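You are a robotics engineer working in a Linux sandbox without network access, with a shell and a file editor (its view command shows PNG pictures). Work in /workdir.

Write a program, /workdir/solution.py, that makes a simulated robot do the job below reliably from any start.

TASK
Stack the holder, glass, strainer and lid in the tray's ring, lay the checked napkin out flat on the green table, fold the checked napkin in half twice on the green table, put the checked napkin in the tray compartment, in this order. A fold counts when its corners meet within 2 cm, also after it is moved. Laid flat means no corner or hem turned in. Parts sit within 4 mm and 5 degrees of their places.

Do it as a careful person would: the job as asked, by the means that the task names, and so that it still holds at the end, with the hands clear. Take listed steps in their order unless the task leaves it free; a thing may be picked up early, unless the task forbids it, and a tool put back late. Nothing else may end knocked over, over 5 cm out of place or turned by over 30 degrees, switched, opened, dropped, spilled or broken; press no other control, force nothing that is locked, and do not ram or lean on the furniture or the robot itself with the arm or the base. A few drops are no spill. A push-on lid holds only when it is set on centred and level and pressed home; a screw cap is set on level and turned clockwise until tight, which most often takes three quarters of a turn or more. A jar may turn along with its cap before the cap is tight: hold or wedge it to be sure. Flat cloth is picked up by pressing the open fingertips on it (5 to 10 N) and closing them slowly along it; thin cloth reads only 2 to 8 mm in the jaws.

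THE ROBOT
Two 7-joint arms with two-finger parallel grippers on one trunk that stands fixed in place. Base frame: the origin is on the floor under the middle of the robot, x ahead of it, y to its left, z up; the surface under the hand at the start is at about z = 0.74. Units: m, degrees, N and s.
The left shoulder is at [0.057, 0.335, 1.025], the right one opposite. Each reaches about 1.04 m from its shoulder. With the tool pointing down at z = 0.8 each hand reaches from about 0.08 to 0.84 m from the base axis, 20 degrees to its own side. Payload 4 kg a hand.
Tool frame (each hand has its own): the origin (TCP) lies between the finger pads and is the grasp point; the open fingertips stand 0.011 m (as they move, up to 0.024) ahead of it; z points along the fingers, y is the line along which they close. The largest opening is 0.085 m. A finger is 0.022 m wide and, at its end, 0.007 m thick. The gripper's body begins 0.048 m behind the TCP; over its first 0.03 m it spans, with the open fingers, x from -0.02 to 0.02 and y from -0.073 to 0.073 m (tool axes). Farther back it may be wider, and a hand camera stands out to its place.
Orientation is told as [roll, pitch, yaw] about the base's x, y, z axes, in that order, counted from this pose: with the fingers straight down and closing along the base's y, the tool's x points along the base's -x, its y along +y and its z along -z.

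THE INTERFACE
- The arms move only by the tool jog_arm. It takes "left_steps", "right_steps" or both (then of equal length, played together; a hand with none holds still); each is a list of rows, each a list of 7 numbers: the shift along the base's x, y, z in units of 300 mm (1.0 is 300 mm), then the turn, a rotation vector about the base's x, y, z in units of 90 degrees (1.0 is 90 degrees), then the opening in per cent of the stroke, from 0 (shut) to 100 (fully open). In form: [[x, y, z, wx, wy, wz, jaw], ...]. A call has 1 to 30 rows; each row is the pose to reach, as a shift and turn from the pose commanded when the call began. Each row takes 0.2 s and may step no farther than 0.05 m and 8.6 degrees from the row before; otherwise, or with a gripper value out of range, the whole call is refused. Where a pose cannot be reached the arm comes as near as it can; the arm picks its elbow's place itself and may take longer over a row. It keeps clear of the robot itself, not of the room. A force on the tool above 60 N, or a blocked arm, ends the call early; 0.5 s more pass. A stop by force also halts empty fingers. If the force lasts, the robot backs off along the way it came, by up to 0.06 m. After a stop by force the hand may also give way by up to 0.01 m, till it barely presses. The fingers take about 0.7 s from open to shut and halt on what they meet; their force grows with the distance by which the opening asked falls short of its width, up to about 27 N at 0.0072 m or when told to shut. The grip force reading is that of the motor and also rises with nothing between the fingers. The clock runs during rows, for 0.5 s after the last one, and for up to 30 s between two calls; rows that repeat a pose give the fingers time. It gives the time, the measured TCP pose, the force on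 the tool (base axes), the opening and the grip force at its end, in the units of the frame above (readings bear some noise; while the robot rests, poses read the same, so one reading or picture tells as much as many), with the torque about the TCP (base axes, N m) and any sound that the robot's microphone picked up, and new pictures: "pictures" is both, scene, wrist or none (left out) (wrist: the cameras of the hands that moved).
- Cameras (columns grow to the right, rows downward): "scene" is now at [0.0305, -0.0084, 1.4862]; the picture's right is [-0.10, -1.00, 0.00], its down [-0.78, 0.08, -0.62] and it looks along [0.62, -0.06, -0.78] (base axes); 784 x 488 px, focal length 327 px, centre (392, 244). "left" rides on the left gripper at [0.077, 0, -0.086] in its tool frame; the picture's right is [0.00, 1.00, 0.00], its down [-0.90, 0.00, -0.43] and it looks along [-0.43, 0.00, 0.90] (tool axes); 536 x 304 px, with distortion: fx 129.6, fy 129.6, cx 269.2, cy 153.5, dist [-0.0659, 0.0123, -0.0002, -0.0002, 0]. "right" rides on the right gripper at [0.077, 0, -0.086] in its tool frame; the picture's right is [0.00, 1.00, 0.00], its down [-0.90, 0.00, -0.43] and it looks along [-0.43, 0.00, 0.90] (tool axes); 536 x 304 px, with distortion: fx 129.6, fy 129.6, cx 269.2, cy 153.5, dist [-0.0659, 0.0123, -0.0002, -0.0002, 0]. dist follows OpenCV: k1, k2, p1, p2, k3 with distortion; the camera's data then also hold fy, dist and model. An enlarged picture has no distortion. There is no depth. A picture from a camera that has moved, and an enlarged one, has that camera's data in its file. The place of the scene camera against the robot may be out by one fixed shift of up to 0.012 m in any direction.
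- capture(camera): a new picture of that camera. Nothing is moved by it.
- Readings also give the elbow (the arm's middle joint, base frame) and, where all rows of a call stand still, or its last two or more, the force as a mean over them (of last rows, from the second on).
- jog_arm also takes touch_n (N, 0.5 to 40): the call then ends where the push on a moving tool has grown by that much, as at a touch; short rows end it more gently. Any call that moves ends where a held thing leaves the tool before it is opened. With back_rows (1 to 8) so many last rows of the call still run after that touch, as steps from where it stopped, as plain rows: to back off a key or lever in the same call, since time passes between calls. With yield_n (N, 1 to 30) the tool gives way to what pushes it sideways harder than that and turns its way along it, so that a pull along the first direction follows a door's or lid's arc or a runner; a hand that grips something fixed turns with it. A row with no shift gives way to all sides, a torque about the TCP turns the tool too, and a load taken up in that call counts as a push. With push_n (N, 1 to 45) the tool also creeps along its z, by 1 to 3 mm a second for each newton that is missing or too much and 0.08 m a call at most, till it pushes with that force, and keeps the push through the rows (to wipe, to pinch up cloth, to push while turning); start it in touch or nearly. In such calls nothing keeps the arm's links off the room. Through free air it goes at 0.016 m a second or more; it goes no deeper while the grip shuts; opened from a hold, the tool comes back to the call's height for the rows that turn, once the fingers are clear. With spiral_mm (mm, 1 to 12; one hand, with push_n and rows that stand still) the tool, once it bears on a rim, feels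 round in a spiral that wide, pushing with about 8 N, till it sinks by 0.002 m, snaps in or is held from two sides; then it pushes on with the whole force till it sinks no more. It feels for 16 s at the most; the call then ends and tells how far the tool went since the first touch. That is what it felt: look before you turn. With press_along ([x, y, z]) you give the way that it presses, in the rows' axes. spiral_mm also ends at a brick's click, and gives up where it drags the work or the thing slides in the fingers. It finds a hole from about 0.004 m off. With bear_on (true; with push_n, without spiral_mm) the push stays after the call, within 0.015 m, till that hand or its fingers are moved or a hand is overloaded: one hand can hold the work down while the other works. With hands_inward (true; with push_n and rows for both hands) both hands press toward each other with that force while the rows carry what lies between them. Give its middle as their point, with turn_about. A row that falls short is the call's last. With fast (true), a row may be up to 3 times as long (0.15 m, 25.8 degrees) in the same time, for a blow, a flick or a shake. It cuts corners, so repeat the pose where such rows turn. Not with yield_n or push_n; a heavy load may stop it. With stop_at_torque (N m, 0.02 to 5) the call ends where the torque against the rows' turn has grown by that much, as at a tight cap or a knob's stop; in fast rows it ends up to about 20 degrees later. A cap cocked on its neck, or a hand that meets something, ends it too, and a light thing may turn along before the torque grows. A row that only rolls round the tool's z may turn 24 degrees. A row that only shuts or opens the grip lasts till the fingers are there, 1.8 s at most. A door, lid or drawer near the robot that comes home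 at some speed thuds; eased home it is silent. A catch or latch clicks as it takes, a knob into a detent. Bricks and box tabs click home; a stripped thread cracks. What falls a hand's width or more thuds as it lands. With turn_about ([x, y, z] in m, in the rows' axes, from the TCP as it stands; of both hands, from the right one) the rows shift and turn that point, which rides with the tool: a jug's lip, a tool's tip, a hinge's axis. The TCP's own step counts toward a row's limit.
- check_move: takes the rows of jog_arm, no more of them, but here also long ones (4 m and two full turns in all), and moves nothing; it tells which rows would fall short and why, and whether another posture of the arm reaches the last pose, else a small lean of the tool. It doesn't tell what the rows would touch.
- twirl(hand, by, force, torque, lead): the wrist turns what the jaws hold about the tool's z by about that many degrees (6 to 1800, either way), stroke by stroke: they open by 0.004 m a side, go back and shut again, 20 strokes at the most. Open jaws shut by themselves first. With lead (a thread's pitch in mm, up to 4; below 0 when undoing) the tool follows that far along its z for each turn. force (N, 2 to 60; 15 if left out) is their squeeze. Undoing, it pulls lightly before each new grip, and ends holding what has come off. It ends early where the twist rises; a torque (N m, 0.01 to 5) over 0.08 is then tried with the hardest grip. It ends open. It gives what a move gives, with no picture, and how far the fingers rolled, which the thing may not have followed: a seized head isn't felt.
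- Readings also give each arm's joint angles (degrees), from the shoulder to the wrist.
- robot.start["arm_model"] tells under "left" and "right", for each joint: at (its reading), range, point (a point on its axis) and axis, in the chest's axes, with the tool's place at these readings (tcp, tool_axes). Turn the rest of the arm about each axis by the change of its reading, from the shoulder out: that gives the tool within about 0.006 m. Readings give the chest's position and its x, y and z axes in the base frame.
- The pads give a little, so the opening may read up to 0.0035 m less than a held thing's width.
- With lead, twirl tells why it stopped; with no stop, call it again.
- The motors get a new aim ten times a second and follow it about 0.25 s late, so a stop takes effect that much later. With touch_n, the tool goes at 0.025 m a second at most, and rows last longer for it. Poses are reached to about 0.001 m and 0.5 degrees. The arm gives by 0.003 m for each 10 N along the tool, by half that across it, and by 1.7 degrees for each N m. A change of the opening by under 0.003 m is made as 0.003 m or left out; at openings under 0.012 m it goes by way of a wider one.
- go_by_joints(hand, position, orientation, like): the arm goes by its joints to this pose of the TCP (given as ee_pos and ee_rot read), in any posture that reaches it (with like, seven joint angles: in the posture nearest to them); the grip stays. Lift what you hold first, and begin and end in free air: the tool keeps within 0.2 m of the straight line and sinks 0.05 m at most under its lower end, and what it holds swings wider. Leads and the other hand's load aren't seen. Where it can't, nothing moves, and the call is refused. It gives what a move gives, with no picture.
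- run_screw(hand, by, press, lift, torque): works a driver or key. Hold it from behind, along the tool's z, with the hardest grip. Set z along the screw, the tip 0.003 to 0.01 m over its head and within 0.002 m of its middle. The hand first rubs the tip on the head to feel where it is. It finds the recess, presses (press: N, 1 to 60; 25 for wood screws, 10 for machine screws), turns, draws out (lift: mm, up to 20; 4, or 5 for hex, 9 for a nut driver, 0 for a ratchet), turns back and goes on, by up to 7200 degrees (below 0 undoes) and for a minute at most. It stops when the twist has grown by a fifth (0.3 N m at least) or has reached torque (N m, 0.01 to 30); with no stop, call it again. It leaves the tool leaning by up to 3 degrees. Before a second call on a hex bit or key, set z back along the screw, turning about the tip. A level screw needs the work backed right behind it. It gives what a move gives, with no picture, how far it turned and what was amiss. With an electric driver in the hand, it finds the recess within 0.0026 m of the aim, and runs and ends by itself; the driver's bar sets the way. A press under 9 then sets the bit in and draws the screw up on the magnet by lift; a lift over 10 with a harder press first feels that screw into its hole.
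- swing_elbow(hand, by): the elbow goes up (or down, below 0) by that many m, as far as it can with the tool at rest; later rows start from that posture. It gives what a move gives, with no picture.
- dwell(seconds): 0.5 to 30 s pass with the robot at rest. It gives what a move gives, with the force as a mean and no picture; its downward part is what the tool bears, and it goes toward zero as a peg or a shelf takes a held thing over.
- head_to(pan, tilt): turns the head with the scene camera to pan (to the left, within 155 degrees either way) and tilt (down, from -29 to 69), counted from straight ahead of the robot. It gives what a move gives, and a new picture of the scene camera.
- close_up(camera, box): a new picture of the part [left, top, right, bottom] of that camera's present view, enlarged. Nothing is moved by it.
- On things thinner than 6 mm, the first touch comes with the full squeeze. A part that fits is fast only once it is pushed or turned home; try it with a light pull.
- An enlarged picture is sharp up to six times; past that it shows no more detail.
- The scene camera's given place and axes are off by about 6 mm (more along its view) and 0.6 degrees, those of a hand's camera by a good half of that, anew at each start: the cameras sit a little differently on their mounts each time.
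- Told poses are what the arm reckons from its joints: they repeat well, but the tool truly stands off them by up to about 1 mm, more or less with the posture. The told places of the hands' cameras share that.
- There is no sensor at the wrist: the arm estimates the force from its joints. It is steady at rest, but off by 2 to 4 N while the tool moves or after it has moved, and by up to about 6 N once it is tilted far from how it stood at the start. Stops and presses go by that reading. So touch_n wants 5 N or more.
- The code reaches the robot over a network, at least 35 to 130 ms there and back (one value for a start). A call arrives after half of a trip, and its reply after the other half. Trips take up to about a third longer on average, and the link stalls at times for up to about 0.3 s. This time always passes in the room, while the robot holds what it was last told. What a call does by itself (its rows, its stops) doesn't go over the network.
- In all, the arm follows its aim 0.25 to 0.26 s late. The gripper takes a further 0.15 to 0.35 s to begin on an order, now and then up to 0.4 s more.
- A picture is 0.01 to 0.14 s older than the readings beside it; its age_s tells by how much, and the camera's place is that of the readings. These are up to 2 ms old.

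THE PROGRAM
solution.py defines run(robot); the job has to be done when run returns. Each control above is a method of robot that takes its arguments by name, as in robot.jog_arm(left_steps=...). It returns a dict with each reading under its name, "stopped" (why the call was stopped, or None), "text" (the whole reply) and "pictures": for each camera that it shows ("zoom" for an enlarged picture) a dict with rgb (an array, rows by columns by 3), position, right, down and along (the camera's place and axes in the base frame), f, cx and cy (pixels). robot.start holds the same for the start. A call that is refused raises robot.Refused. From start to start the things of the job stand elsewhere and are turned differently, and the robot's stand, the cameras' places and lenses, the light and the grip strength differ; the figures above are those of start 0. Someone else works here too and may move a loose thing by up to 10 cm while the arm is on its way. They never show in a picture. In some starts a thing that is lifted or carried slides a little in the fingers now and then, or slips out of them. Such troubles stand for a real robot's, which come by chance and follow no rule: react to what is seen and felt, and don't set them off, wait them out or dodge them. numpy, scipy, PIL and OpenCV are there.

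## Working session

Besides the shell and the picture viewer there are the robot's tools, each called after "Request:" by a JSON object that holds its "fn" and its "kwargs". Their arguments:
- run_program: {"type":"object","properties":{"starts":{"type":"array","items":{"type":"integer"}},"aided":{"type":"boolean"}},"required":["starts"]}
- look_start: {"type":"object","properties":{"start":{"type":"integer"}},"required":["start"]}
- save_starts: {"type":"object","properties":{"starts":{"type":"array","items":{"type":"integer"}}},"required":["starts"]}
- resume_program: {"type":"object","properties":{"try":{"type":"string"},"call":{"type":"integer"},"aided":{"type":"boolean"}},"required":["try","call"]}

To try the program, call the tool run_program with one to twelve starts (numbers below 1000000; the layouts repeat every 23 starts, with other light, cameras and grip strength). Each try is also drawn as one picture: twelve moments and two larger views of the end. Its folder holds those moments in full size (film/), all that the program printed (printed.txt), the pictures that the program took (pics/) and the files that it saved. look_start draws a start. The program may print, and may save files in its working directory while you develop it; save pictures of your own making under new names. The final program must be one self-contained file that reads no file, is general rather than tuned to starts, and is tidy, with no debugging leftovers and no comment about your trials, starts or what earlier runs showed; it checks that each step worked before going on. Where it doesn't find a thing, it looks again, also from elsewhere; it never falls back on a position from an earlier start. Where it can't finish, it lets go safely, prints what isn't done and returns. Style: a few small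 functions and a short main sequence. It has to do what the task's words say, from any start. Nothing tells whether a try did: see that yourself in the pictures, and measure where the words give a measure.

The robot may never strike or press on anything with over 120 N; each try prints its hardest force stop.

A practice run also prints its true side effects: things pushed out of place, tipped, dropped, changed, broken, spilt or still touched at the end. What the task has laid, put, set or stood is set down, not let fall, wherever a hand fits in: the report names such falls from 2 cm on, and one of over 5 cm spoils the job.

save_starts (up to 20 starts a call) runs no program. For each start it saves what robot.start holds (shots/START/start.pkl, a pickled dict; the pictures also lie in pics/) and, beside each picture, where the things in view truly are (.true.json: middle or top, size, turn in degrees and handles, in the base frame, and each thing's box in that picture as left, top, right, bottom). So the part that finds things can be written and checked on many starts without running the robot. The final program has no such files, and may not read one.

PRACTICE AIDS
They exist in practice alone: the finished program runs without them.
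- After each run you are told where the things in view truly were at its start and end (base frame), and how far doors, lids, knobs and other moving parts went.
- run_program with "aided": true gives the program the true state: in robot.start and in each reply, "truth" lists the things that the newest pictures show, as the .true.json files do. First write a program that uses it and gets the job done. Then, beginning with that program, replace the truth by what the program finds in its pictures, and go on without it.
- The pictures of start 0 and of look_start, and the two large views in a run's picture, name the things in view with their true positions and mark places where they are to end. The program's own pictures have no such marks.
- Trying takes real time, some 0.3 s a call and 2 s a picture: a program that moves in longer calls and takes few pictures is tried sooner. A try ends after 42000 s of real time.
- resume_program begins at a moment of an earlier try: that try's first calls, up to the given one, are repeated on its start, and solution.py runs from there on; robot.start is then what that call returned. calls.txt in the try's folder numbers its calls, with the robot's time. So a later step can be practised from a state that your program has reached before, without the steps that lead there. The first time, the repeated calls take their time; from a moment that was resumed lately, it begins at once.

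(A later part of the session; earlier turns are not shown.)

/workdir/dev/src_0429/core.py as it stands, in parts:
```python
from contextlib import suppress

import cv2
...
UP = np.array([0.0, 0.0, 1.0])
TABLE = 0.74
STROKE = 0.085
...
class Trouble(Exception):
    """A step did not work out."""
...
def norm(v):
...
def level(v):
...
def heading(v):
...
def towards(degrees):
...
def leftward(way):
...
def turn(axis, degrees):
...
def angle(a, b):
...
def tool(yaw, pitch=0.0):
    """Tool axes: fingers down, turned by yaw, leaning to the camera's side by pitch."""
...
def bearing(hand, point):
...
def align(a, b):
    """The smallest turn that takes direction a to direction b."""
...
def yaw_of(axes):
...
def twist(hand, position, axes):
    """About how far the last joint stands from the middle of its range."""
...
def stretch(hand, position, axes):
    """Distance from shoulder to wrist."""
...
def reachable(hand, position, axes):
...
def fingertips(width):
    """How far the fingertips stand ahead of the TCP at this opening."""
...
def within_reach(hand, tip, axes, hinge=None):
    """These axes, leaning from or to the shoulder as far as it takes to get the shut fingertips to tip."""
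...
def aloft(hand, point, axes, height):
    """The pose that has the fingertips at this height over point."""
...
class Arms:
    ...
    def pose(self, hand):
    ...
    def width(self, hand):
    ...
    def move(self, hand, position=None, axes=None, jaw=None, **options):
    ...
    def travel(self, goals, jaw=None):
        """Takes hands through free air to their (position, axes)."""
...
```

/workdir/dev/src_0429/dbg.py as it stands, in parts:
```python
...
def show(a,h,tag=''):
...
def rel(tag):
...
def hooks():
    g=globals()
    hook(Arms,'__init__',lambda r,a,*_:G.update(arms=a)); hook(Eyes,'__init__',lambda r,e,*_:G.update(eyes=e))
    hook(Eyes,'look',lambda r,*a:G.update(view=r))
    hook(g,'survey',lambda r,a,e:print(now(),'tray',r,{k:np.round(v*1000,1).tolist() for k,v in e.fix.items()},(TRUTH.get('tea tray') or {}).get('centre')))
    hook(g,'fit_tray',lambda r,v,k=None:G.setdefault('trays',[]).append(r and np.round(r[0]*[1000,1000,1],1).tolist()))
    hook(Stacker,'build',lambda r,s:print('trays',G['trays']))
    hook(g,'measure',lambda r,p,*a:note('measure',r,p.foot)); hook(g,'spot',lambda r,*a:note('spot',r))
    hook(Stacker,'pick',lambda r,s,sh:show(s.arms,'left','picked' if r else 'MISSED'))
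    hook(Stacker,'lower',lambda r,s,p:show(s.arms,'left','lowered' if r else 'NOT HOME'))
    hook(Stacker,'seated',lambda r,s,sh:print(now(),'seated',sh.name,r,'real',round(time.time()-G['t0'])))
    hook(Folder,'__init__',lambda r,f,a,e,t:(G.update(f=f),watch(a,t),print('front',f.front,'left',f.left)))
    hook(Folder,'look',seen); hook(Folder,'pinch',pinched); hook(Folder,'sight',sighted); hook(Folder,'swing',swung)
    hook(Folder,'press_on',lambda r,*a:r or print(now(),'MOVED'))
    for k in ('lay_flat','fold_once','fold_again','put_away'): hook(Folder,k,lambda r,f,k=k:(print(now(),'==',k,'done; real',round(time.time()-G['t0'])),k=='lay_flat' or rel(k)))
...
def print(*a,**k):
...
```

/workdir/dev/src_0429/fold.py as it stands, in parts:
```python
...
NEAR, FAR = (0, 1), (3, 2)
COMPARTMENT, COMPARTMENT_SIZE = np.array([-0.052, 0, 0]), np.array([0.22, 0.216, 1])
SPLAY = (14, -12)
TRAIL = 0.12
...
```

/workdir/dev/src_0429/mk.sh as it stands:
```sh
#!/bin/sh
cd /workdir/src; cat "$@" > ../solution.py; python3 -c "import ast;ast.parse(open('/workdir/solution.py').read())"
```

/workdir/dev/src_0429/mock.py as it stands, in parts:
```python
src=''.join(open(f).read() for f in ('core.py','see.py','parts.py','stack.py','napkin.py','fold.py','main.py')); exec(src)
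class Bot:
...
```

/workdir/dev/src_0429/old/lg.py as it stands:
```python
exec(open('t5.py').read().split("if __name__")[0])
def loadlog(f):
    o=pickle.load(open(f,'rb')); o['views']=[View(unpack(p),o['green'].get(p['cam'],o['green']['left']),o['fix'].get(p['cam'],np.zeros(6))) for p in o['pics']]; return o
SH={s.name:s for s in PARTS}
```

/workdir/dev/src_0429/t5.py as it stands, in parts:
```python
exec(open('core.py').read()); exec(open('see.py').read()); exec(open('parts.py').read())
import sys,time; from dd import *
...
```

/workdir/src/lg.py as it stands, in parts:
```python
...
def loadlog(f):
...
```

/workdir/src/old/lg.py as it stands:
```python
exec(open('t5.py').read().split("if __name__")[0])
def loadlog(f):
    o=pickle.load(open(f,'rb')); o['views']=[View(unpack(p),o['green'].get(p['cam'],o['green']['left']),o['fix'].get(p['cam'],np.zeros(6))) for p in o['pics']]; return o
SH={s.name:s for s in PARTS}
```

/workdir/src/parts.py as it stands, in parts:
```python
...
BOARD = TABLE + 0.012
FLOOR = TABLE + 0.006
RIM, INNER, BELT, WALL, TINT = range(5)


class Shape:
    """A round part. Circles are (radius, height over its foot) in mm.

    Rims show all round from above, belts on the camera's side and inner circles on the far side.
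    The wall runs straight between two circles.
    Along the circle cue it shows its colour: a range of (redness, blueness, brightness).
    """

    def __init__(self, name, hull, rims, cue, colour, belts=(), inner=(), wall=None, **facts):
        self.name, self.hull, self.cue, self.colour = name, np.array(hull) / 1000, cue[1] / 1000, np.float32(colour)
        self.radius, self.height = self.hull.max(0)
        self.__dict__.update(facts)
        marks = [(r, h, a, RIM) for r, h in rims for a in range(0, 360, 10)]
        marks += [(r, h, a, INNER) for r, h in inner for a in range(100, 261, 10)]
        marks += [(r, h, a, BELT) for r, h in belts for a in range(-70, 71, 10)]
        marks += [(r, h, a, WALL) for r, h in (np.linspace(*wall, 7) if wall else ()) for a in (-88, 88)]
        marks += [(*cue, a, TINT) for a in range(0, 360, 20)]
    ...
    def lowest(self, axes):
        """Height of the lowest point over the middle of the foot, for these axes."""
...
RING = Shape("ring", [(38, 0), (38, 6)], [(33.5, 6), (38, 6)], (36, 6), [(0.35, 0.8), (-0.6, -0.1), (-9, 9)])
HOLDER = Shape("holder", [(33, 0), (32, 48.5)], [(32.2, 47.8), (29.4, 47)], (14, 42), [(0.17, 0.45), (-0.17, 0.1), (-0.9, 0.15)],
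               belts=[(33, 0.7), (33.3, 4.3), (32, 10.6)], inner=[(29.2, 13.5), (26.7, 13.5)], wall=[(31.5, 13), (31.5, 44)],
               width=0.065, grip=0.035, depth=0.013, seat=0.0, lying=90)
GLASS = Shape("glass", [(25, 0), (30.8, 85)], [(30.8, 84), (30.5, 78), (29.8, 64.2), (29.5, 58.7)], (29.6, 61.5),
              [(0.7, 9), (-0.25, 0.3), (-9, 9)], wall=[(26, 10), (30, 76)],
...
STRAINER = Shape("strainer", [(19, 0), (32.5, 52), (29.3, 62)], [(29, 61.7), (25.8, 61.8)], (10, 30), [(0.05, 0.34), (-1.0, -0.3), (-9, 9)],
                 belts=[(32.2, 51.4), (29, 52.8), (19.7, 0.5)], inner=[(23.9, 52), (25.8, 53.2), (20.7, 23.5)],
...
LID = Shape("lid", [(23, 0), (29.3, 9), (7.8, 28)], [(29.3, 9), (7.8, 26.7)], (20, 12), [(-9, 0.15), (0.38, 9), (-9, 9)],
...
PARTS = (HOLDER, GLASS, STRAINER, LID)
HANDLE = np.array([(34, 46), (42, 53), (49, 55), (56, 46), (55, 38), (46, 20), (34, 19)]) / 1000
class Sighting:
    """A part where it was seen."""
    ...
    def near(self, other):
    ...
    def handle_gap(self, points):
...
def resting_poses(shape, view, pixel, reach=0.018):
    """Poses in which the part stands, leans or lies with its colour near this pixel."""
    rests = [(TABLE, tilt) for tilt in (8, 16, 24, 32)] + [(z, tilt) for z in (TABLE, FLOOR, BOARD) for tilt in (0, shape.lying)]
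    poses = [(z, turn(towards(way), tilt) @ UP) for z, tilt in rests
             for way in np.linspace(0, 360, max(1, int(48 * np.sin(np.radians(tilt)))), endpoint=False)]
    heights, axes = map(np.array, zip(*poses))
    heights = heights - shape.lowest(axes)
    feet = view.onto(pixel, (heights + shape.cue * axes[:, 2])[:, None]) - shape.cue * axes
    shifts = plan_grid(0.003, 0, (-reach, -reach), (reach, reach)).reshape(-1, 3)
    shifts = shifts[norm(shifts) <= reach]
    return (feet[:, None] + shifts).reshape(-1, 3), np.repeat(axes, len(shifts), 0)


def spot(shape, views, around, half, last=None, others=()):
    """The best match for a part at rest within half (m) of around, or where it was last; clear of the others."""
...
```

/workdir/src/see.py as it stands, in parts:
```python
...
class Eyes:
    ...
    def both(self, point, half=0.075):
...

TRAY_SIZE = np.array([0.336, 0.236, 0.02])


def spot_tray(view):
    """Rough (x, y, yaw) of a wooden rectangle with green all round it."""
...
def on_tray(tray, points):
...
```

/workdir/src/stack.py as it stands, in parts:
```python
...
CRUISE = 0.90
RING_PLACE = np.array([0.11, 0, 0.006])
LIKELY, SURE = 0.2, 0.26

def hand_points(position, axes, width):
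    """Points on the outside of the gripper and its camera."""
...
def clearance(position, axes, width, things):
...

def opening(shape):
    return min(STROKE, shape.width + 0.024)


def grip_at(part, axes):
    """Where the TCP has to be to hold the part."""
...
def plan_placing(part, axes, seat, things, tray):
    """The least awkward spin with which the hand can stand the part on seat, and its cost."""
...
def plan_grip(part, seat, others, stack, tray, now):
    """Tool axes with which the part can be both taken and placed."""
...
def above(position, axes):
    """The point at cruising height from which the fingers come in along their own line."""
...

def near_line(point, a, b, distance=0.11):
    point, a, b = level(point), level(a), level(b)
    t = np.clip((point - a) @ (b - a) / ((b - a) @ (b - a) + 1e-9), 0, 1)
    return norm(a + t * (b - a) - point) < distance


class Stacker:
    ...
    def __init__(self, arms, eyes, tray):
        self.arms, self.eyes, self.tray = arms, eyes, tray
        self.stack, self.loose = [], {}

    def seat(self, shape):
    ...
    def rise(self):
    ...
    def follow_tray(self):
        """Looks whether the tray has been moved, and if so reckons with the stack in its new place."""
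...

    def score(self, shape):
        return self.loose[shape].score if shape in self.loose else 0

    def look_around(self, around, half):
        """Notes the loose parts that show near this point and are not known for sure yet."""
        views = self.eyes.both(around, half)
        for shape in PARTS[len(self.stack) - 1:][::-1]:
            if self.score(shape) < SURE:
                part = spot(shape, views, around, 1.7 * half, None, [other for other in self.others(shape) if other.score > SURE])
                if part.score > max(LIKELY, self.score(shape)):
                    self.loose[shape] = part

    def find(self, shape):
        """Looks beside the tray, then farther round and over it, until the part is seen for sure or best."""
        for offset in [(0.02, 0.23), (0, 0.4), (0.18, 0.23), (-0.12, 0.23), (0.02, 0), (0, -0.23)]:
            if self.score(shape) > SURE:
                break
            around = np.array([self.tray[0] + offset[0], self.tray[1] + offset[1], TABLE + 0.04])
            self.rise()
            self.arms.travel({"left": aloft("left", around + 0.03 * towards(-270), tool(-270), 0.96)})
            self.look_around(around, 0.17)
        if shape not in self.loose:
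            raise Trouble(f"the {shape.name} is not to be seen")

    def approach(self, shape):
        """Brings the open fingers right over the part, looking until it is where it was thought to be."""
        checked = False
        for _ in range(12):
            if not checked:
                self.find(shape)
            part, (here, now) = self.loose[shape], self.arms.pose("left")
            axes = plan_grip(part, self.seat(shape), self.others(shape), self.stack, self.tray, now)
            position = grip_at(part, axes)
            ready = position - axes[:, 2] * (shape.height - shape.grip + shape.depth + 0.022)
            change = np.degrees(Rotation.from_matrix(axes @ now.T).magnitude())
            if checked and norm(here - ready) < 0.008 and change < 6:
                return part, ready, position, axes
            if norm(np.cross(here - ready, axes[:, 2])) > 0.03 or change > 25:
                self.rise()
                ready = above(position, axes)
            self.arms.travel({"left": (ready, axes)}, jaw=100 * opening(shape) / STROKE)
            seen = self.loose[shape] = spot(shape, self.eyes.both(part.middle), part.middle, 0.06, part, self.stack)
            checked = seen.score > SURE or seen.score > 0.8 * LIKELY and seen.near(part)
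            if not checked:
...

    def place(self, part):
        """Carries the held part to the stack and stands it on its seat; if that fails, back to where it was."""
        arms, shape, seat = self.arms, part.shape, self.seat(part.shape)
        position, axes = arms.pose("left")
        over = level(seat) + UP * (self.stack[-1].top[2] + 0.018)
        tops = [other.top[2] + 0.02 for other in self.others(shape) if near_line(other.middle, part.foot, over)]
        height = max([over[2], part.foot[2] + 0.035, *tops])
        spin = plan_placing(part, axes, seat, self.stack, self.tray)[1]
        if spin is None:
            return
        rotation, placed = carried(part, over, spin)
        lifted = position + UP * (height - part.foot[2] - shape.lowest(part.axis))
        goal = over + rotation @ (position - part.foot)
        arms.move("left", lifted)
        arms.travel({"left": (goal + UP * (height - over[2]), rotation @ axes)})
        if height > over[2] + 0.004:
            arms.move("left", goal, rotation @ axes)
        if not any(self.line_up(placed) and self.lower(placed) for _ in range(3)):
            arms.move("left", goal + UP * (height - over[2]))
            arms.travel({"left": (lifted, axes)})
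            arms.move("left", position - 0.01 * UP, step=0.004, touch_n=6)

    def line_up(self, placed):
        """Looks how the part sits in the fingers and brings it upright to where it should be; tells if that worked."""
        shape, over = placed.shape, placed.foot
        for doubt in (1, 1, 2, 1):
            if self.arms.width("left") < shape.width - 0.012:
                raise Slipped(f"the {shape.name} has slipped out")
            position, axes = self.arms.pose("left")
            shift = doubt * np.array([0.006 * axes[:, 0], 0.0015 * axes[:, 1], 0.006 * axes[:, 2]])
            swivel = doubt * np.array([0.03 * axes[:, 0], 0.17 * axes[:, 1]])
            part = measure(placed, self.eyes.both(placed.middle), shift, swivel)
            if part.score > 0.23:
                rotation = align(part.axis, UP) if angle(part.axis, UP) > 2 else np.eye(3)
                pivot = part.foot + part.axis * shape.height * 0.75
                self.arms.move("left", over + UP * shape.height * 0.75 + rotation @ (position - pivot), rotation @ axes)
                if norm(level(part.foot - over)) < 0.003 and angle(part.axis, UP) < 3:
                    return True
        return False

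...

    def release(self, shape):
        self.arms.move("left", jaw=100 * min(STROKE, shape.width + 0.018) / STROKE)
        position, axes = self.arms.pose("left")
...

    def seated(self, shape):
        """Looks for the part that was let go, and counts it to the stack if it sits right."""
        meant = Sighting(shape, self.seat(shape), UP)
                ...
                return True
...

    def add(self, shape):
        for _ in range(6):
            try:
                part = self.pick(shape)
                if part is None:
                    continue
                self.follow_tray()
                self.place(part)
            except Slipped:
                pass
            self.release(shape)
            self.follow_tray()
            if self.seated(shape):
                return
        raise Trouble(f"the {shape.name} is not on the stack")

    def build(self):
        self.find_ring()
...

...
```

View /tmp/a.png

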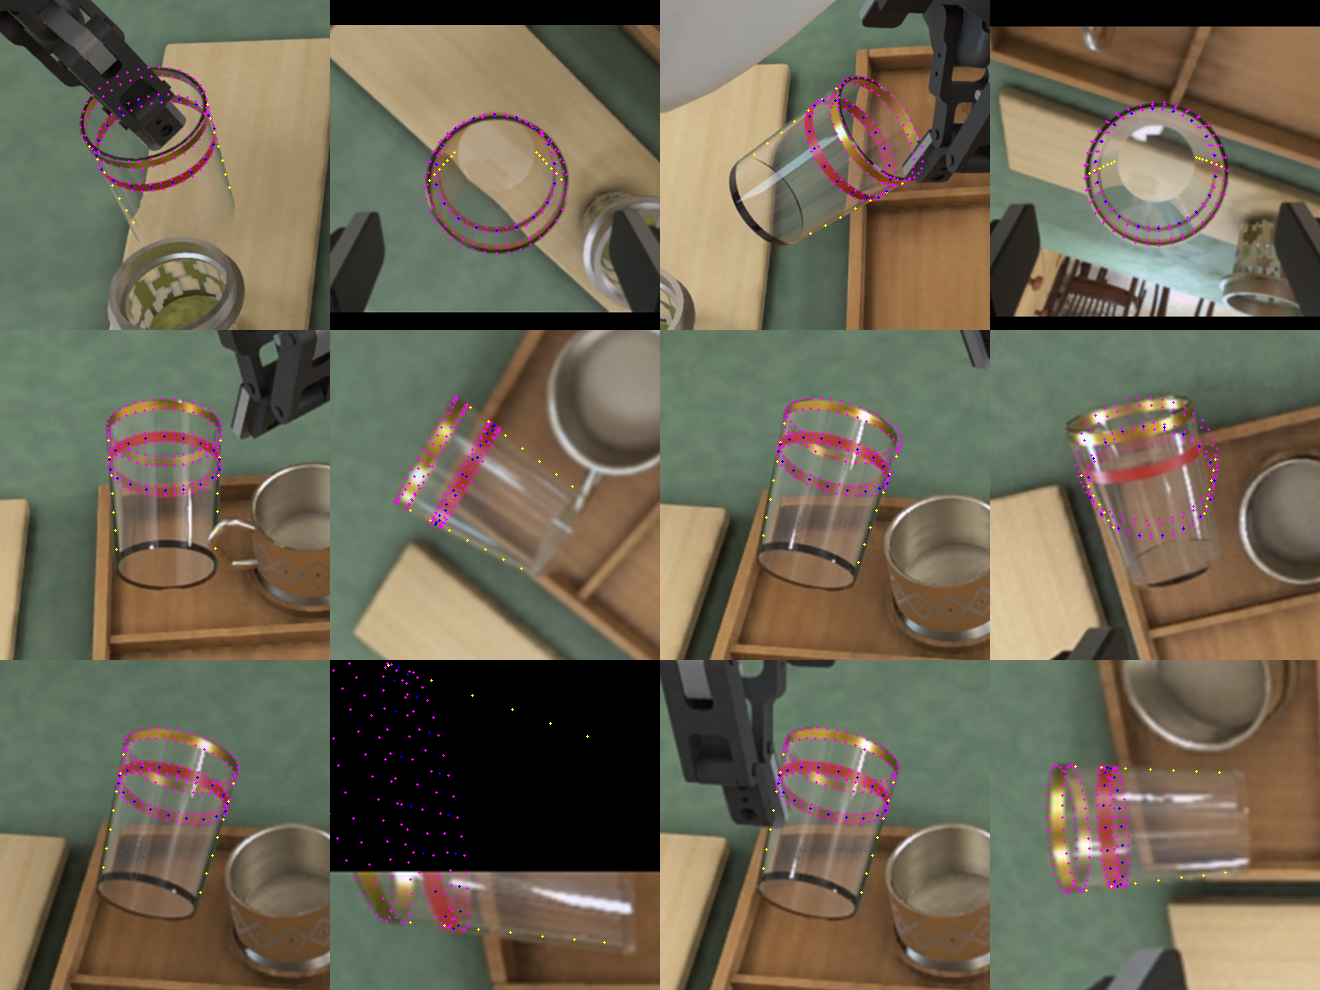

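```bash
cd /workdir/src; python3 - <<'EOF'
exec(open('sheet.py').read())
for r in ('063_start115','063_start116'):
    o=loadlog(r); n=[n for n in o['notes'] if n['name']=='glass'][-1]; h=[n for n in o['notes'] if n['name']=='holder'][-1]
    part=Sighting(GLASS,n['foot'],n['axis']); hold=Sighting(HOLDER,h['foot'],UP,handle=towards(h['truth']['yaw']))
    print(r,part.foot,part.axis)
    for pitch in (30,40,50,55,65,75,90,-55,-75,-90):
        res=[]
        for yaw in range(0,360,10):
            axes=align(UP,part.axis)@tool(yaw,pitch); p=grip_at(part,axes); lean=angle(axes[:,2],-UP)
            if lean<50:
                room=min(clearance(p-b*axes[:,2],axes,opening(GLASS),[hold]) for b in (0,0.025,0.05))
                res.append((round(lean),round(stretch('left',p,axes),2),round(stretch('left',above(p,axes),axes),2),round(twist('left',p,axes)),round(room*1000)))
        print(pitch,res)
EOF
```

```text
063_start115 [0.6724 0.0747 0.7728] [ 0.9642 -0.0131  0.265 ]
30 [(49, np.float64(0.94), np.float64(1.05), 0, 24), (47, np.float64(0.94), np.float64(1.04), -7, 21), (45, np.float64(0.94), np.float64(1.05), -14, 21), (45, np.float64(0.95), np.float64(1.05), -20, 22), (45, np.float64(0.96), np.float64(1.07), -27, 24), (47, np.float64(0.97), np.float64(1.08), -34, 26), (50, np.float64(0.98), np.float64(1.11), -41, 24)]
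40 [(47, np.float64(0.89), np.float64(0.98), 3, 19), (42, np.float64(0.89), np.float64(0.97), -3, 22), (38, np.float64(0.9), np.float64(0.97), -9, 20), (35, np.float64(0.9), np.float64(0.98), -15, 20), (35, np.float64(0.91), np.float64(0.99), -20, 21), (36, np.float64(0.92), np.float64(1.0), -26, 24), (39, np.float64(0.94), np.float64(1.02), -32, 26), (43, np.float64(0.95), np.float64(1.05), -38, 24), (48, np.float64(0.97), np.float64(1.08), -44, 19)]
50 [(49, np.float64(0.85), np.float64(0.93), 5, 16), (42, np.float64(0.85), np.float64(0.91), 0, 20), (35, np.float64(0.85), np.float64(0.9), -6, 21), (30, np.float64(0.85), np.float64(0.9), -11, 20), (26, np.float64(0.86), np.float64(0.91), -15, 20), (25, np.float64(0.87), np.float64(0.92), -20, 22), (26, np.float64(0.88), np.float64(0.94), -25, 24), (31, np.float64(0.9), np.float64(0.97), -30, 27), (36, np.float64(0.92), np.float64(1.0), -35, 25), (43, np.float64(0.94), np.float64(1.03), -40, 20)]
55 [(48, np.float64(0.83), np.float64(0.89), 3, 16), (40, np.float64(0.82), np.float64(0.88), -2, 21), (33, np.float64(0.82), np.float64(0.87), -7, 21), (26, np.float64(0.82), np.float64(0.87), -11, 20), (21, np.float64(0.83), np.float64(0.88), -16, 20), (20, np.float64(0.84), np.float64(0.89), -20, 22), (22, np.float64(0.86), np.float64(0.91), -25, 24), (27, np.float64(0.88), np.float64(0.94), -29, 27), (34, np.float64(0.9), np.float64(0.97), -34, 26), (41, np.float64(0.92), np.float64(1.01), -38, 20), (49, np.float64(0.94), np.float64(1.05), -43, 16)]
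65 [(47, np.float64(0.78), np.float64(0.82), -2, 18), (38, np.float64(0.77), np.float64(0.8), -6, 22), (29, np.float64(0.77), np.float64(0.8), -9, 20), (20, np.float64(0.77), np.float64(0.8), -13, 20), (13, np.float64(0.78), np.float64(0.81), -17, 21), (10, np.float64(0.79), np.float64(0.83), -20, 22), (14, np.float64(0.81), np.float64(0.85), -24, 22), (22, np.float64(0.83), np.float64(0.88), -27, 25), (30, np.float64(0.86), np.float64(0.92), -31, 27), (39, np.float64(0.88), np.float64(0.96), -35, 22), (48, np.float64(0.91), np.float64(1.0), -39, 17)]
75 [(47, np.float64(0.72), np.float64(0.74), -6, 17), (38, np.float64(0.71), np.float64(0.73), -9, 22), (28, np.float64(0.71), np.float64(0.72), -12, 20), (19, np.float64(0.72), np.float64(0.73), -15, 20), (9, np.float64(0.73), np.float64(0.74), -17, 20), (1, np.float64(0.74), np.float64(0.76), -20, 21), (10, np.float64(0.76), np.float64(0.79), -23, 17), (20, np.float64(0.79), np.float64(0.82), -25, 20), (30, np.float64(0.82), np.float64(0.86), -28, 18), (39, np.float64(0.84), np.float64(0.9), -31, 22), (49, np.float64(0.87), np.float64(0.96), -34, 16)]
90 [(42, np.float64(0.63), np.float64(0.61), -14, 21), (33, np.float64(0.63), np.float64(0.61), -16, 21), (24, np.float64(0.64), np.float64(0.62), -17, 22), (18, np.float64(0.65), np.float64(0.64), -19, 18), (15, np.float64(0.67), np.float64(0.66), -20, 19), (19, np.float64(0.69), np.float64(0.69), -21, 11), (26, np.float64(0.72), np.float64(0.73), -23, 13), (34, np.float64(0.75), np.float64(0.77), -24, 5), (43, np.float64(0.78), np.float64(0.82), -26, 9)]
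-55 [(20, np.float64(0.84), np.float64(0.89), 160, 22), (22, np.float64(0.86), np.float64(0.91), 155, 24), (27, np.float64(0.88), np.float64(0.94), 151, 27), (34, np.float64(0.9), np.float64(0.97), 146, 26), (41, np.float64(0.92), np.float64(1.01), 142, 20), (49, np.float64(0.94), np.float64(1.05), 137, 16), (48, np.float64(0.83), np.float64(0.89), -177, 16), (40, np.float64(0.82), np.float64(0.88), 178, 21), (33, np.float64(0.82), np.float64(0.87), 173, 21), (26, np.float64(0.82), np.float64(0.87), 169, 20), (21, np.float64(0.83), np.float64(0.88), 164, 20)]
-75 [(1, np.float64(0.74), np.float64(0.76), 160, 21), (10, np.float64(0.76), np.float64(0.79), 157, 17), (20, np.float64(0.79), np.float64(0.82), 155, 20), (30, np.float64(0.82), np.float64(0.86), 152, 18), (39, np.float64(0.84), np.float64(0.9), 149, 22), (49, np.float64(0.87), np.float64(0.96), 146, 16), (47, np.float64(0.72), np.float64(0.74), 174, 17), (38, np.float64(0.71), np.float64(0.73), 171, 22), (28, np.float64(0.71), np.float64(0.72), 168, 20), (19, np.float64(0.72), np.float64(0.73), 165, 20), (9, np.float64(0.73), np.float64(0.74), 163, 20)]
-90 [(15, np.float64(0.67), np.float64(0.66), 160, 19), (19, np.float64(0.69), np.float64(0.69), 159, 11), (26, np.float64(0.72), np.float64(0.73), 157, 13), (34, np.float64(0.75), np.float64(0.77), 156, 5), (43, np.float64(0.78), np.float64(0.82), 154, 9), (42, np.float64(0.63), np.float64(0.61), 166, 21), (33, np.float64(0.63), np.float64(0.61), 164, 21), (24, np.float64(0.64), np.float64(0.62), 163, 22), (18, np.float64(0.65), np.float64(0.64), 161, 18)]
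063_start116 [0.633  0.2723 0.7705] [ 0.9489 -0.0675  0.3083]
30 [(49, np.float64(0.88), np.float64(0.99), 23, 22), (46, np.float64(0.87), np.float64(0.98), 16, 23), (44, np.float64(0.87), np.float64(0.97), 9, 22), (42, np.float64(0.87), np.float64(0.96), 2, 23), (42, np.float64(0.87), np.float64(0.96), -5, 25), (43, np.float64(0.87), np.float64(0.97), -11, 27), (45, np.float64(0.87), np.float64(0.98), -18, 29), (49, np.float64(0.88), np.float64(1.0), -25, 23)]
40 [(49, np.float64(0.85), np.float64(0.96), 26, 18), (43, np.float64(0.84), np.float64(0.93), 20, 23), (38, np.float64(0.83), np.float64(0.91), 13, 22), (34, np.float64(0.82), np.float64(0.9), 7, 22), (32, np.float64(0.82), np.float64(0.9), 2, 23), (32, np.float64(0.82), np.float64(0.9), -4, 25), (34, np.float64(0.83), np.float64(0.9), -10, 27), (37, np.float64(0.83), np.float64(0.92), -16, 30), (42, np.float64(0.84), np.float64(0.93), -22, 24), (48, np.float64(0.85), np.float64(0.96), -29, 19)]
50 [(45, np.float64(0.81), np.float64(0.9), 22, 19), (38, np.float64(0.8), np.float64(0.87), 16, 24), (31, np.float64(0.79), np.float64(0.85), 11, 21), (26, np.float64(0.78), np.float64(0.84), 6, 21), (23, np.float64(0.78), np.float64(0.83), 1, 23), (22, np.float64(0.78), np.float64(0.83), -4, 25), (25, np.float64(0.78), np.float64(0.84), -9, 28), (30, np.float64(0.79), np.float64(0.85), -14, 31), (37, np.float64(0.8), np.float64(0.87), -19, 25), (44, np.float64(0.82), np.float64(0.9), -25, 20)]
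55 [(44, np.float64(0.79), np.float64(0.87), 20, 20), (36, np.float64(0.77), np.float64(0.84), 15, 24), (29, np.float64(0.76), np.float64(0.82), 10, 21), (22, np.float64(0.75), np.float64(0.8), 5, 22), (18, np.float64(0.75), np.float64(0.8), 1, 23), (17, np.float64(0.75), np.float64(0.8), -4, 25), (21, np.float64(0.76), np.float64(0.81), -8, 28), (27, np.float64(0.77), np.float64(0.82), -13, 31), (35, np.float64(0.78), np.float64(0.84), -18, 26), (43, np.float64(0.79), np.float64(0.87), -23, 21)]
65 [(43, np.float64(0.74), np.float64(0.8), 16, 21), (34, np.float64(0.73), np.float64(0.77), 12, 22), (25, np.float64(0.71), np.float64(0.75), 8, 21), (16, np.float64(0.7), np.float64(0.74), 4, 22), (9, np.float64(0.7), np.float64(0.73), 0, 23), (8, np.float64(0.7), np.float64(0.73), -3, 25), (15, np.float64(0.71), np.float64(0.74), -7, 27), (23, np.float64(0.72), np.float64(0.76), -11, 23), (32, np.float64(0.73), np.float64(0.78), -15, 20), (41, np.float64(0.75), np.float64(0.81), -19, 22)]
75 [(44, np.float64(0.7), np.float64(0.74), 12, 20), (35, np.float64(0.68), np.float64(0.71), 9, 22), (25, np.float64(0.66), np.float64(0.68), 6, 22), (16, np.float64(0.65), np.float64(0.67), 3, 23), (6, np.float64(0.64), np.float64(0.66), 0, 22), (5, np.float64(0.65), np.float64(0.66), -3, 23), (14, np.float64(0.65), np.float64(0.67), -6, 22), (23, np.float64(0.67), np.float64(0.69), -9, 16), (33, np.float64(0.68), np.float64(0.72), -12, 13), (42, np.float64(0.7), np.float64(0.75), -15, 13)]
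90 [(49, np.float64(0.62), np.float64(0.64), 6, 18), (40, np.float64(0.6), np.float64(0.61), 4, 23), (31, np.float64(0.58), np.float64(0.58), 2, 23), (24, np.float64(0.57), np.float64(0.56), 1, 21), (19, np.float64(0.56), np.float64(0.55), -1, 20), (18, np.float64(0.56), np.float64(0.55), -3, 19), (23, np.float64(0.57), np.float64(0.57), -4, 15), (30, np.float64(0.59), np.float64(0.59), -6, 9), (38, np.float64(0.61), np.float64(0.62), -8, 7), (47, np.float64(0.63), np.float64(0.66), -9, 2)]
-55 [(17, np.float64(0.75), np.float64(0.8), 176, 25), (21, np.float64(0.76), np.float64(0.81), 172, 28), (27, np.float64(0.77), np.float64(0.82), 167, 31), (35, np.float64(0.78), np.float64(0.84), 162, 26), (43, np.float64(0.79), np.float64(0.87), 157, 21), (44, np.float64(0.79), np.float64(0.87), -160, 20), (36, np.float64(0.77), np.float64(0.84), -165, 24), (29, np.float64(0.76), np.float64(0.82), -170, 21), (22, np.float64(0.75), np.float64(0.8), -175, 22), (18, np.float64(0.75), np.float64(0.8), -179, 23)]
-75 [(5, np.float64(0.65), np.float64(0.66), 177, 23), (14, np.float64(0.65), np.float64(0.67), 174, 22), (23, np.float64(0.67), np.float64(0.69), 171, 16), (33, np.float64(0.68), np.float64(0.72), 168, 13), (42, np.float64(0.7), np.float64(0.75), 165, 13), (44, np.float64(0.7), np.float64(0.74), -168, 20), (35, np.float64(0.68), np.float64(0.71), -171, 22), (25, np.float64(0.66), np.float64(0.68), -174, 22), (16, np.float64(0.65), np.float64(0.67), -177, 23), (6, np.float64(0.64), np.float64(0.66), 180, 22)]
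-90 [(18, np.float64(0.56), np.float64(0.55), 177, 19), (23, np.float64(0.57), np.float64(0.57), 176, 15), (30, np.float64(0.59), np.float64(0.59), 174, 9), (38, np.float64(0.61), np.float64(0.62), 172, 7), (47, np.float64(0.63), np.float64(0.66), 171, 2), (49, np.float64(0.62), np.float64(0.64), -174, 18), (40, np.float64(0.6), np.float64(0.61), -176, 23), (31, np.float64(0.58), np.float64(0.58), -178, 23), (24, np.float64(0.57), np.float64(0.56), -179, 21), (19, np.float64(0.56), np.float64(0.55), 179, 20)]
```

```bash
cd /workdir/src; python3 - <<'EOF'
exec(open('sheet.py').read())
for sh in (GLASS,STRAINER):
  for xe,ty in ((0.325,0.195),(0.325,0.0),(0.425,0.195),(0.425,0.0)):
    tray=np.array([xe+0.205,ty,0]); ring=on_tray(tray,RING_PLACE)
    stack=[Sighting(RING,ring,UP),Sighting(HOLDER,ring,UP,handle=towards(100))]+([Sighting(GLASS,ring+UP*0.0125,UP)] if sh is STRAINER else [])
    place=on_tray(tray,COMPARTMENT); row=[]
    for d in range(0,360,30):
        way=bearing('left',place)+d; axis=turn(leftward(towards(way)),sh.lying)@UP
        foot=level(place)-level(axis)*sh.height/2+UP*(FLOOR-sh.lowest(axis)); part=Sighting(sh,foot,axis); seat=level(ring)+UP*(FLOOR+sh.seat)
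        try:
            a=plan_grip(part,seat,stack,stack,tray,tool(-180)); rel=align(axis,UP)@a
            row.append(f"{d}:{np.sign(rel[2,0])*angle(a[:,2],-axis):.0f}/{angle(a[:,2],-UP):.0f}/{plan_placing(part,a,seat,stack,tray)[0]:.0f}")
        except Trouble: row.append(f'{d}:--')
    print(sh.name,xe,ty,' '.join(row))
EOF
```

```text
glass 0.325 0.195 0:-- 30:55/32/0 60:40/48/0 90:40/48/0 120:40/48/0 150:55/32/0 180:-55/41/24 210:-45/42/24 240:40/48/0 270:40/48/0 300:40/48/0 330:55/33/0
glass 0.325 0.0 0:-- 30:-- 60:55/38/0 90:40/48/0 120:40/48/0 150:40/47/0 180:-55/32/30 210:40/47/0 240:40/48/0 270:40/48/0 300:50/41/0 330:--
glass 0.425 0.195 0:-- 30:-- 60:50/39/0 90:40/47/0 120:40/49/0 150:40/47/0 180:-55/32/30 210:40/47/0 240:40/49/0 270:40/49/0 300:50/39/0 330:--
glass 0.425 0.0 0:-- 30:-- 60:55/41/0 90:40/47/0 120:40/47/0 150:40/47/0 180:-45/42/36 210:40/47/0 240:40/48/0 270:40/48/0 300:55/44/0 330:--
strainer 0.325 0.195 0:55/33/2 30:55/43/2 60:30/47/0 90:30/47/0 120:30/49/0 150:-30/46/18 180:-55/21/25 210:-30/47/18 240:30/48/0 270:30/48/0 300:30/48/0 330:40/37/0
strainer 0.325 0.0 0:-- 30:-- 60:55/29/2 90:30/47/0 120:30/49/0 150:30/46/0 180:-45/31/31 210:30/46/0 240:30/48/0 270:30/48/0 300:40/39/0 330:55/22/2
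strainer 0.425 0.195 0:-- 30:55/38/2 60:40/38/0 90:30/47/0 120:30/47/0 150:30/46/0 180:-45/31/31 210:30/46/0 240:30/47/0 270:30/47/0 300:40/38/0 330:55/21/2
strainer 0.425 0.0 0:-- 30:-- 60:50/30/1 90:30/48/0 120:30/48/0 150:30/48/0 180:-30/46/36 210:30/49/0 240:30/49/0 270:30/49/0 300:50/33/1 330:--
```

```bash
cd /workdir/src; python3 - <<'EOF'
s=open('core.py').read()
s=s.replace("from contextlib import suppress\n","from collections import namedtuple\nfrom contextlib import suppress\nfrom itertools import cycle, product\n")
open('core.py','w').write(s)

s=open('parts.py').read()
s=s.replace("RIM, INNER, BELT, WALL, TINT = range(5)\n","""RIM, INNER, BELT, WALL, TINT = range(5)

# Where the fingers take a part: its width and height there, how far the tips go past that, and how far off they start.
Hold = namedtuple("Hold", "width height depth back")
""")
s=s.replace("""    Along the circle cue it shows its colour: a range of (redness, blueness, brightness).
""","""    Along the circle cue it shows its colour: a range of (redness, blueness, brightness).
    It is stacked by its top hold with its foot at the height seat, and turned over by its waist hold.
    It rests at the tilts lying, and stands up by itself from the tilt steady.
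""")
s=s.replace("width=0.065, grip=0.035, depth=0.013, seat=0.0, lying=90)","top=Hold(0.065, 0.035, 0.013, 0.048), waist=Hold(0.064, 0.028, 0.013, 0.065), seat=0.0, lying=[90], steady=30)")
s=s.replace("width=0.062, grip=0.080, depth=0.014, seat=0.0125, lying=87)","top=Hold(0.062, 0.080, 0.014, 0.041), waist=Hold(0.056, 0.042, 0.01, 0.06), seat=0.0125, lying=[87], steady=0)")
s=s.replace("width=0.065, grip=0.051, depth=0.009, seat=0.047, lying=76)","top=Hold(0.065, 0.051, 0.009, 0.042), waist=Hold(0.065, 0.051, 0.009, 0.065), seat=0.047, lying=[76], steady=0)")
s=s.replace("belts=[(7.3, 14)], width=0.016, grip=0.024, depth=0.006, seat=0.1025, lying=140)","belts=[(7.3, 14)],\n            top=Hold(0.016, 0.024, 0.006, 0.032), waist=Hold(0.0586, 0.009, 0.006, 0.04), seat=0.1025, lying=[140], steady=45)")
s=s.replace("""    rests = [(TABLE, tilt) for tilt in (8, 16, 24, 32)] + [(z, tilt) for z in (TABLE, FLOOR, BOARD) for tilt in (0, shape.lying)]
""","""    rests = [*product([TABLE + 0.001], (8, 16, 24, 32, 50, 68)), *product((TABLE, FLOOR, BOARD), (0, *shape.lying))]
""")
open('parts.py','w').write(s)

s=open('see.py').read()
s=s.replace("TRAY_SIZE = np.array([0.336, 0.236, 0.02])\n","TRAY_SIZE = np.array([0.336, 0.236, 0.02])\nRING_PLACE = np.array([0.11, 0, 0.006])\nCOMPARTMENT, COMPARTMENT_SIZE = np.array([-0.052, 0, 0]), np.array([0.22, 0.216, 1])\n")
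open('see.py','w').write(s)
s=open('fold.py').read()
s=s.replace("COMPARTMENT, COMPARTMENT_SIZE = np.array([-0.052, 0, 0]), np.array([0.22, 0.216, 1])\n","")
open('fold.py','w').write(s)

s=open('stack.py').read()
s=s.replace("RING_PLACE = np.array([0.11, 0, 0.006])\n","LOOKOUTS = [(0.02, 0.23), (0.02, 0), (0, 0.4), (0.18, 0.15), (-0.12, 0.23), (0, -0.23)]\n")
a=s.index('def opening'); b=s.index('def near_line')
s=s[:a]+'''def opening(hold, play=0.024):
    return min(STROKE, hold.width + play)


def grip_at(part, axes, hold):
    """Where the TCP has to be to hold the part."""
    return part.foot + part.axis * hold.height - axes[:, 2] * (fingertips(hold.width) - hold.depth)


def above(position, axes):
    """The point at cruising height from which the fingers come in along their own line."""
    return position - axes[:, 2] * max(0.05, (CRUISE - position[2]) / -axes[2, 2])


def turn_between(axes, other):
    return np.degrees(Rotation.from_matrix(axes @ other.T).magnitude())


def grips(part, hold, pitch, others, now):
    """Yields (cost, tool axes) for the ways in which the fingers get at the part at this angle to its axis."""
    for yaw in np.arange(0, 360, 10) + heading(align(part.axis, UP) @ now[:, 1]) - 90:
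        axes = align(UP, part.axis) @ tool(yaw, pitch)
        position, lean = grip_at(part, axes, hold), angle(axes[:, 2], -UP)
        if lean < 50 and reachable("left", position, axes) and reachable("left", above(position, axes), axes):
            path = [position - back * axes[:, 2] for back in (0, 0.025, 0.05)]
            room = min(min(clearance(p, axes, opening(hold), others), part.handle_gap(hand_points(p, axes, hold.width)) + 0.004)
                       for p in path)
            if room > 0.002:
                awkward = 0.5 * max(0, lean - 20) + 0.05 * abs(twist("left", position, axes)) + 0.15 * turn_between(axes, now)
                yield awkward + 6000 * max(0, 0.014 - room), axes


def cheapest(options):
    return min(options, key=lambda option: option[0], default=(np.inf, None))


def carried(part, foot, spin):
    """The turn that stands the part upright and then spins it, and the part standing on foot after that."""
    rotation = turn(UP, spin) @ align(part.axis, UP)
    return rotation, Sighting(part.shape, foot, UP, handle=None if part.handle is None else rotation @ part.handle)


def plan_placing(part, axes, seat, things, tray):
    """The least awkward spin with which the hand can stand the part on seat, and its cost."""
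    best, hold = (np.inf, None), part.shape.top
    for spin in np.arange(0, 360, 10) + bearing("left", seat) - 180 - yaw_of(align(part.axis, UP) @ axes):
        rotation, placed = carried(part, seat, spin)
        position, there = grip_at(placed, rotation @ axes, hold), rotation @ axes
        cost = 0.3 * abs(twist("left", position, there))
        if placed.handle is not None:
            outward = placed.handle @ towards(tray[2])
            cost += 200 * max(0, outward - 0.8, -0.4 - outward)
        if cost < best[0] and reachable("left", position + 0.06 * UP, there):
            best = cheapest([best, (cost + 6000 * max(0, 0.008 - clearance(position, there, hold.width + 0.012, things)), spin)])
    return best


def plan_grip(part, seat, others, stack, tray, now):
    """Tool axes with which the part can be both taken and stacked; None if there are none."""
    options = [(cost + abs(pitch), axes) for pitch in (15, 20, 25, 30, 40, 50, 55, -15, -30, -45, -55)
               for cost, axes in grips(part, part.shape.top, pitch, others, now)]
    best = np.inf, None
    for cost, axes in sorted(options, key=lambda option: option[0]):
        if cost < best[0]:
            best = cheapest([best, (cost + plan_placing(part, axes, seat, stack, tray)[0], axes)])
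    return best[1]


def laid_down(shape, place, tilt, way):
    """The part at rest over place, its top leaning this way by tilt."""
    axis = turn(leftward(way), tilt) @ UP
    return Sighting(shape, level(place - axis * shape.height / 2) + UP * (FLOOR - shape.lowest(axis)), axis)


def plan_turning(part, place, others, now):
    """How to take a part that lies badly and lay it down better at place: the tool axes for both, and the part there."""
    shape, options = part.shape, []
    for pitch in range(-180, 180, 15):
        cost, axes = cheapest(grips(part, shape.waist, pitch, others, now))
        for tilt, aside in product((shape.steady, min(90, shape.lying[0])), (-110, 110)) if axes is not None else ():
            laid = laid_down(shape, place, tilt, towards(bearing("left", place) + aside))
            options += [(cost + more + 3 * tilt, (axes, there, laid)) for more, there in grips(laid, shape.waist, pitch, others, axes)
                        if part.handle is None or (there @ axes.T @ part.handle)[2] > -0.3]
    return cheapest(options)[1]


'''+s[b:]
a=s.index('    def score(self'); b=s.index('    def place(self')
s=s[:a]+'''    def look_around(self, around, half):
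        """Notes the loose parts that show near this point and are not known yet."""
        views, wanted = self.eyes.both(around, half), PARTS[len(self.stack) - 1:]
        for shape in wanted[::-1]:
            if shape not in self.loose:
                part = spot(shape, views, around, 1.7 * half, None, self.others(shape))
                if part.score > (LIKELY if shape in (GLASS, wanted[0]) else SURE):
                    self.loose[shape] = part

    def find(self, shape, lookouts):
        """Looks from one lookout after another, beside the tray and over it, until the part is seen."""
        for _ in LOOKOUTS:
            if shape not in self.loose:
                around = np.append(self.tray[:2] + next(lookouts), TABLE + 0.04)
                self.rise()
                self.arms.travel({"left": aloft("left", around + 0.03 * towards(-270), tool(-270), 0.96)})
                self.look_around(around, 0.17)
        if shape not in self.loose:
            raise Trouble(f"the {shape.name} is not to be seen")
        return self.loose[shape]

    def choose_grip(self, part):
        """The hold and tool axes to stack the part with, else to turn it over with, else only to look at it from."""
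        others, now = self.others(part.shape), self.arms.pose("left")[1]
        axes = plan_grip(part, self.seat(part.shape), others, self.stack, self.tray, now)
        if axes is not None:
            return part.shape.top, axes
        self.turning = plan_turning(part, on_tray(self.tray, COMPARTMENT), others, now)
        if self.turning:
            return part.shape.waist, self.turning[0]
        return None, within_reach("left", part.middle + 0.15 * UP, tool(bearing("left", part.middle) - 180))

    def approach(self, shape):
        """Brings the open fingers right over the part, looking until it is where it was thought to be."""
        checked, lookouts = False, cycle(LOOKOUTS)
        for _ in range(14):
            part, (here, now) = self.find(shape, lookouts), self.arms.pose("left")
            hold, axes = self.choose_grip(part)
            position = grip_at(part, axes, hold or shape.top)
            ready = position - axes[:, 2] * (hold.back if hold else 0.12)
            if hold and checked and norm(here - ready) < 0.008 and turn_between(axes, now) < 6:
                return part, hold, axes
            if norm(np.cross(here - ready, axes[:, 2])) > 0.03 or turn_between(axes, now) > 25:
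                self.rise()
                ready = above(position, axes)
            self.arms.travel({"left": (ready, axes)}, jaw=100 * opening(hold or shape.top) / STROKE)
            seen = self.loose[shape] = spot(shape, self.eyes.both(part.middle), part.middle, 0.06, part, self.stack)
            checked = seen.score > SURE or seen.score > LIKELY and seen.near(part)
            if seen.score < LIKELY:
                self.loose.clear()
        raise Trouble(f"the hand finds no way to take the {shape.name}")

    def pick(self, part, hold, axes):
        """Takes the part; tells whether that worked."""
        position = grip_at(part, axes, hold)
        self.arms.move("left", position - hold.back * axes[:, 2], axes)
        if self.arms.move("left", position, axes, touch_n=8):
            return False
        self.arms.move("left", jaw=0)
        return abs(self.arms.width("left") - hold.width + 0.0007) < 0.003

    def turn_over(self, part):
        """Carries the held part to the tray's empty compartment and lays it down there as planned."""
        (position, _), (_, axes, laid) = self.arms.pose("left"), self.turning
        goal = grip_at(laid, axes, part.shape.waist)
        tops = [other.top[2] + 0.065 for other in self.others(part.shape) if near_line(other.middle, position, goal)]
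        height = max([position[2] + 0.04, goal[2] + 0.04, *tops])
        self.arms.move("left", level(position) + UP * height)
        self.arms.travel({"left": (level(goal) + UP * height, axes)})
        self.arms.move("left", goal + 0.015 * UP, axes)
        self.arms.move("left", goal - 0.01 * UP, step=0.004, touch_n=6)

'''+s[b:]
s=s.replace("self.stack, self.loose = [], {}","self.stack, self.loose, self.turning = [], {}, None")
s=s.replace("< shape.width - 0.012","< shape.top.width - 0.012")
a=s.index('    def release(self'); b=s.index('    def seated(self')
s=s[:a]+'''    def release(self, hold):
        self.arms.move("left", jaw=100 * opening(hold, 0.018) / STROKE)
        position, axes = self.arms.pose("left")
        self.arms.move("left", position - axes[:, 2] * (hold.back + 0.023))

'''+s[b:]
a=s.index('    def add(self'); b=s.index('    def build(self')
s=s[:a]+'''    def add(self, shape):
        for _ in range(10):
            part, hold, axes = self.approach(shape)
            with suppress(Slipped):
                if self.pick(part, hold, axes):
                    self.follow_tray()
                    (self.place if hold is shape.top else self.turn_over)(part)
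            self.release(hold)
            self.follow_tray()
            if self.seated(shape):
                return
        raise Trouble(f"the {shape.name} is not on the stack")

'''+s[b:]
open('stack.py','w').write(s)
s=open('dbg.py').read()
s=s.replace("lambda r,s,sh:show(s.arms,'left','picked' if r else 'MISSED'))","lambda r,s,p,h,a:show(s.arms,'left',('picked' if r else 'MISSED')+(' top' if h is p.shape.top else ' WAIST')))")
open('dbg.py','w').write(s)
EOF
grep -n "\.top\b" stack.py parts.py | head -40
```

```text
stack.py:71:    best, hold = (np.inf, None), part.shape.top
stack.py:87:               for cost, axes in grips(part, part.shape.top, pitch, others, now)]
stack.py:131:        height = max([CRUISE] + [part.top[2] + 0.05 for part in self.stack])
stack.py:192:            return part.shape.top, axes
stack.py:204:            position = grip_at(part, axes, hold or shape.top)
stack.py:211:            self.arms.travel({"left": (ready, axes)}, jaw=100 * opening(hold or shape.top) / STROKE)
stack.py:231:        tops = [other.top[2] + 0.065 for other in self.others(part.shape) if near_line(other.middle, position, goal)]
stack.py:242:        over = level(seat) + UP * (self.stack[-1].top[2] + 0.018)
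stack.py:243:        tops = [other.top[2] + 0.02 for other in self.others(shape) if near_line(other.middle, part.foot, over)]
stack.py:264:            if self.arms.width("left") < shape.top.width - 0.012:
stack.py:320:                    (self.place if hold is shape.top else self.turn_over)(part)
stack.py:337:        if seen.score < SURE or norm(seen.top - lid.top) > 0.006:
parts.py:71:        self.top = foot + axis * shape.height
```

```bash
cd /workdir/src; sed -i 's/shape\.top/shape.hold/g' stack.py dbg.py; sed -i 's/top=Hold/hold=Hold/; s/It is stacked by its top hold with its foot at the height seat, and turned over by its waist hold./It is stacked by its hold, with its foot at the height seat, and turned over by its waist./' parts.py; sed -i 's/height = max(\[position\[2\] + 0.04, goal\[2\] + 0.04, \*tops\])/height = max([position[2] + 0.055, goal[2] + 0.055, *tops])/' stack.py; python3 - <<'EOF'
exec(open('sheet.py').read())
for r in ('063_start115','063_start116'):
    o=loadlog(r); n=[n for n in o['notes'] if n['name']=='glass'][-1]; h=[n for n in o['notes'] if n['name']=='holder'][-1]
    part=Sighting(GLASS,n['foot'],n['axis']); hold=Sighting(HOLDER,h['foot'],UP,handle=towards(h['truth']['yaw']))
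    t=o['truth0']['tea tray']['centre']; tray=np.array([t[0],t[1],0]); t0=time.time()
    a,b,l=plan_turning(part,on_tray(tray,COMPARTMENT),[hold],n['pose'][1]); print(a[:,2],a[:,1],b[:,2],b[:,1],l.foot,l.axis,time.time()-t0)
    t0=time.time(); print(plan_grip(l,level(h['foot'])+UP*(FLOOR+GLASS.seat),[hold],[hold],tray,b),time.time()-t0)
    for sh,tilt in ((LID,140),(STRAINER,180),(HOLDER,180),(HOLDER,90),(GLASS,180)):
        res=[]
        for w in range(0,360,60):
            p=laid_down(sh,on_tray(tray,np.array([0.05,0.2,0])),tilt-0.01,towards(w)); x=plan_turning(p,on_tray(tray,COMPARTMENT),[hold],tool(-180)); res.append(x and round(angle(x[2].axis,UP)))
        print(sh.name,tilt,res)
EOF
./mk.sh $(cat ALL) dbg.py xd.py
```

```text
[-0.0667 -0.6398 -0.7656] [-0.1859 -0.7459  0.6395] [ 0.2287 -0.2835 -0.9313] [ 0.911  -0.2749  0.3074] [ 0.5164 -0.0458  0.7723] [0.2723 0.9608 0.0523] 0.20328903198242188
[[ 0.2875  0.9509 -0.1142]
 [ 0.627  -0.277  -0.7281]
 [-0.724   0.1378 -0.6759]] 0.06845974922180176
lid 140 [90, 90, 90, 90, 90, 90]
strainer 180 [None, None, None, None, None, None]
holder 180 [90, 90, 90, 90, 90, 90]
holder 90 [30, 30, 30, 30, 30, 30]
glass 180 [None, None, None, None, None, None]
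[-0.0487 -0.5761 -0.8159] [-0.2409 -0.786   0.5693] [ 0.2286 -0.2029 -0.9521] [0.973  0.0152 0.2303] [0.4792 0.1526 0.7723] [-0.028   0.9982  0.0523] 0.2017660140991211
[[ 0.0254  0.998   0.0579]
 [ 0.6829  0.0249 -0.7301]
 [-0.7301  0.0581 -0.6809]] 0.0712435245513916
lid 140 [90, 90, 90, 90, 90, 90]
strainer 180 [None, None, None, None, None, None]
holder 180 [90, 90, 90, 90, 90, 90]
holder 90 [30, 30, 30, 30, 30, 30]
glass 180 [87, 87, 87, 87, 87, 87]
```

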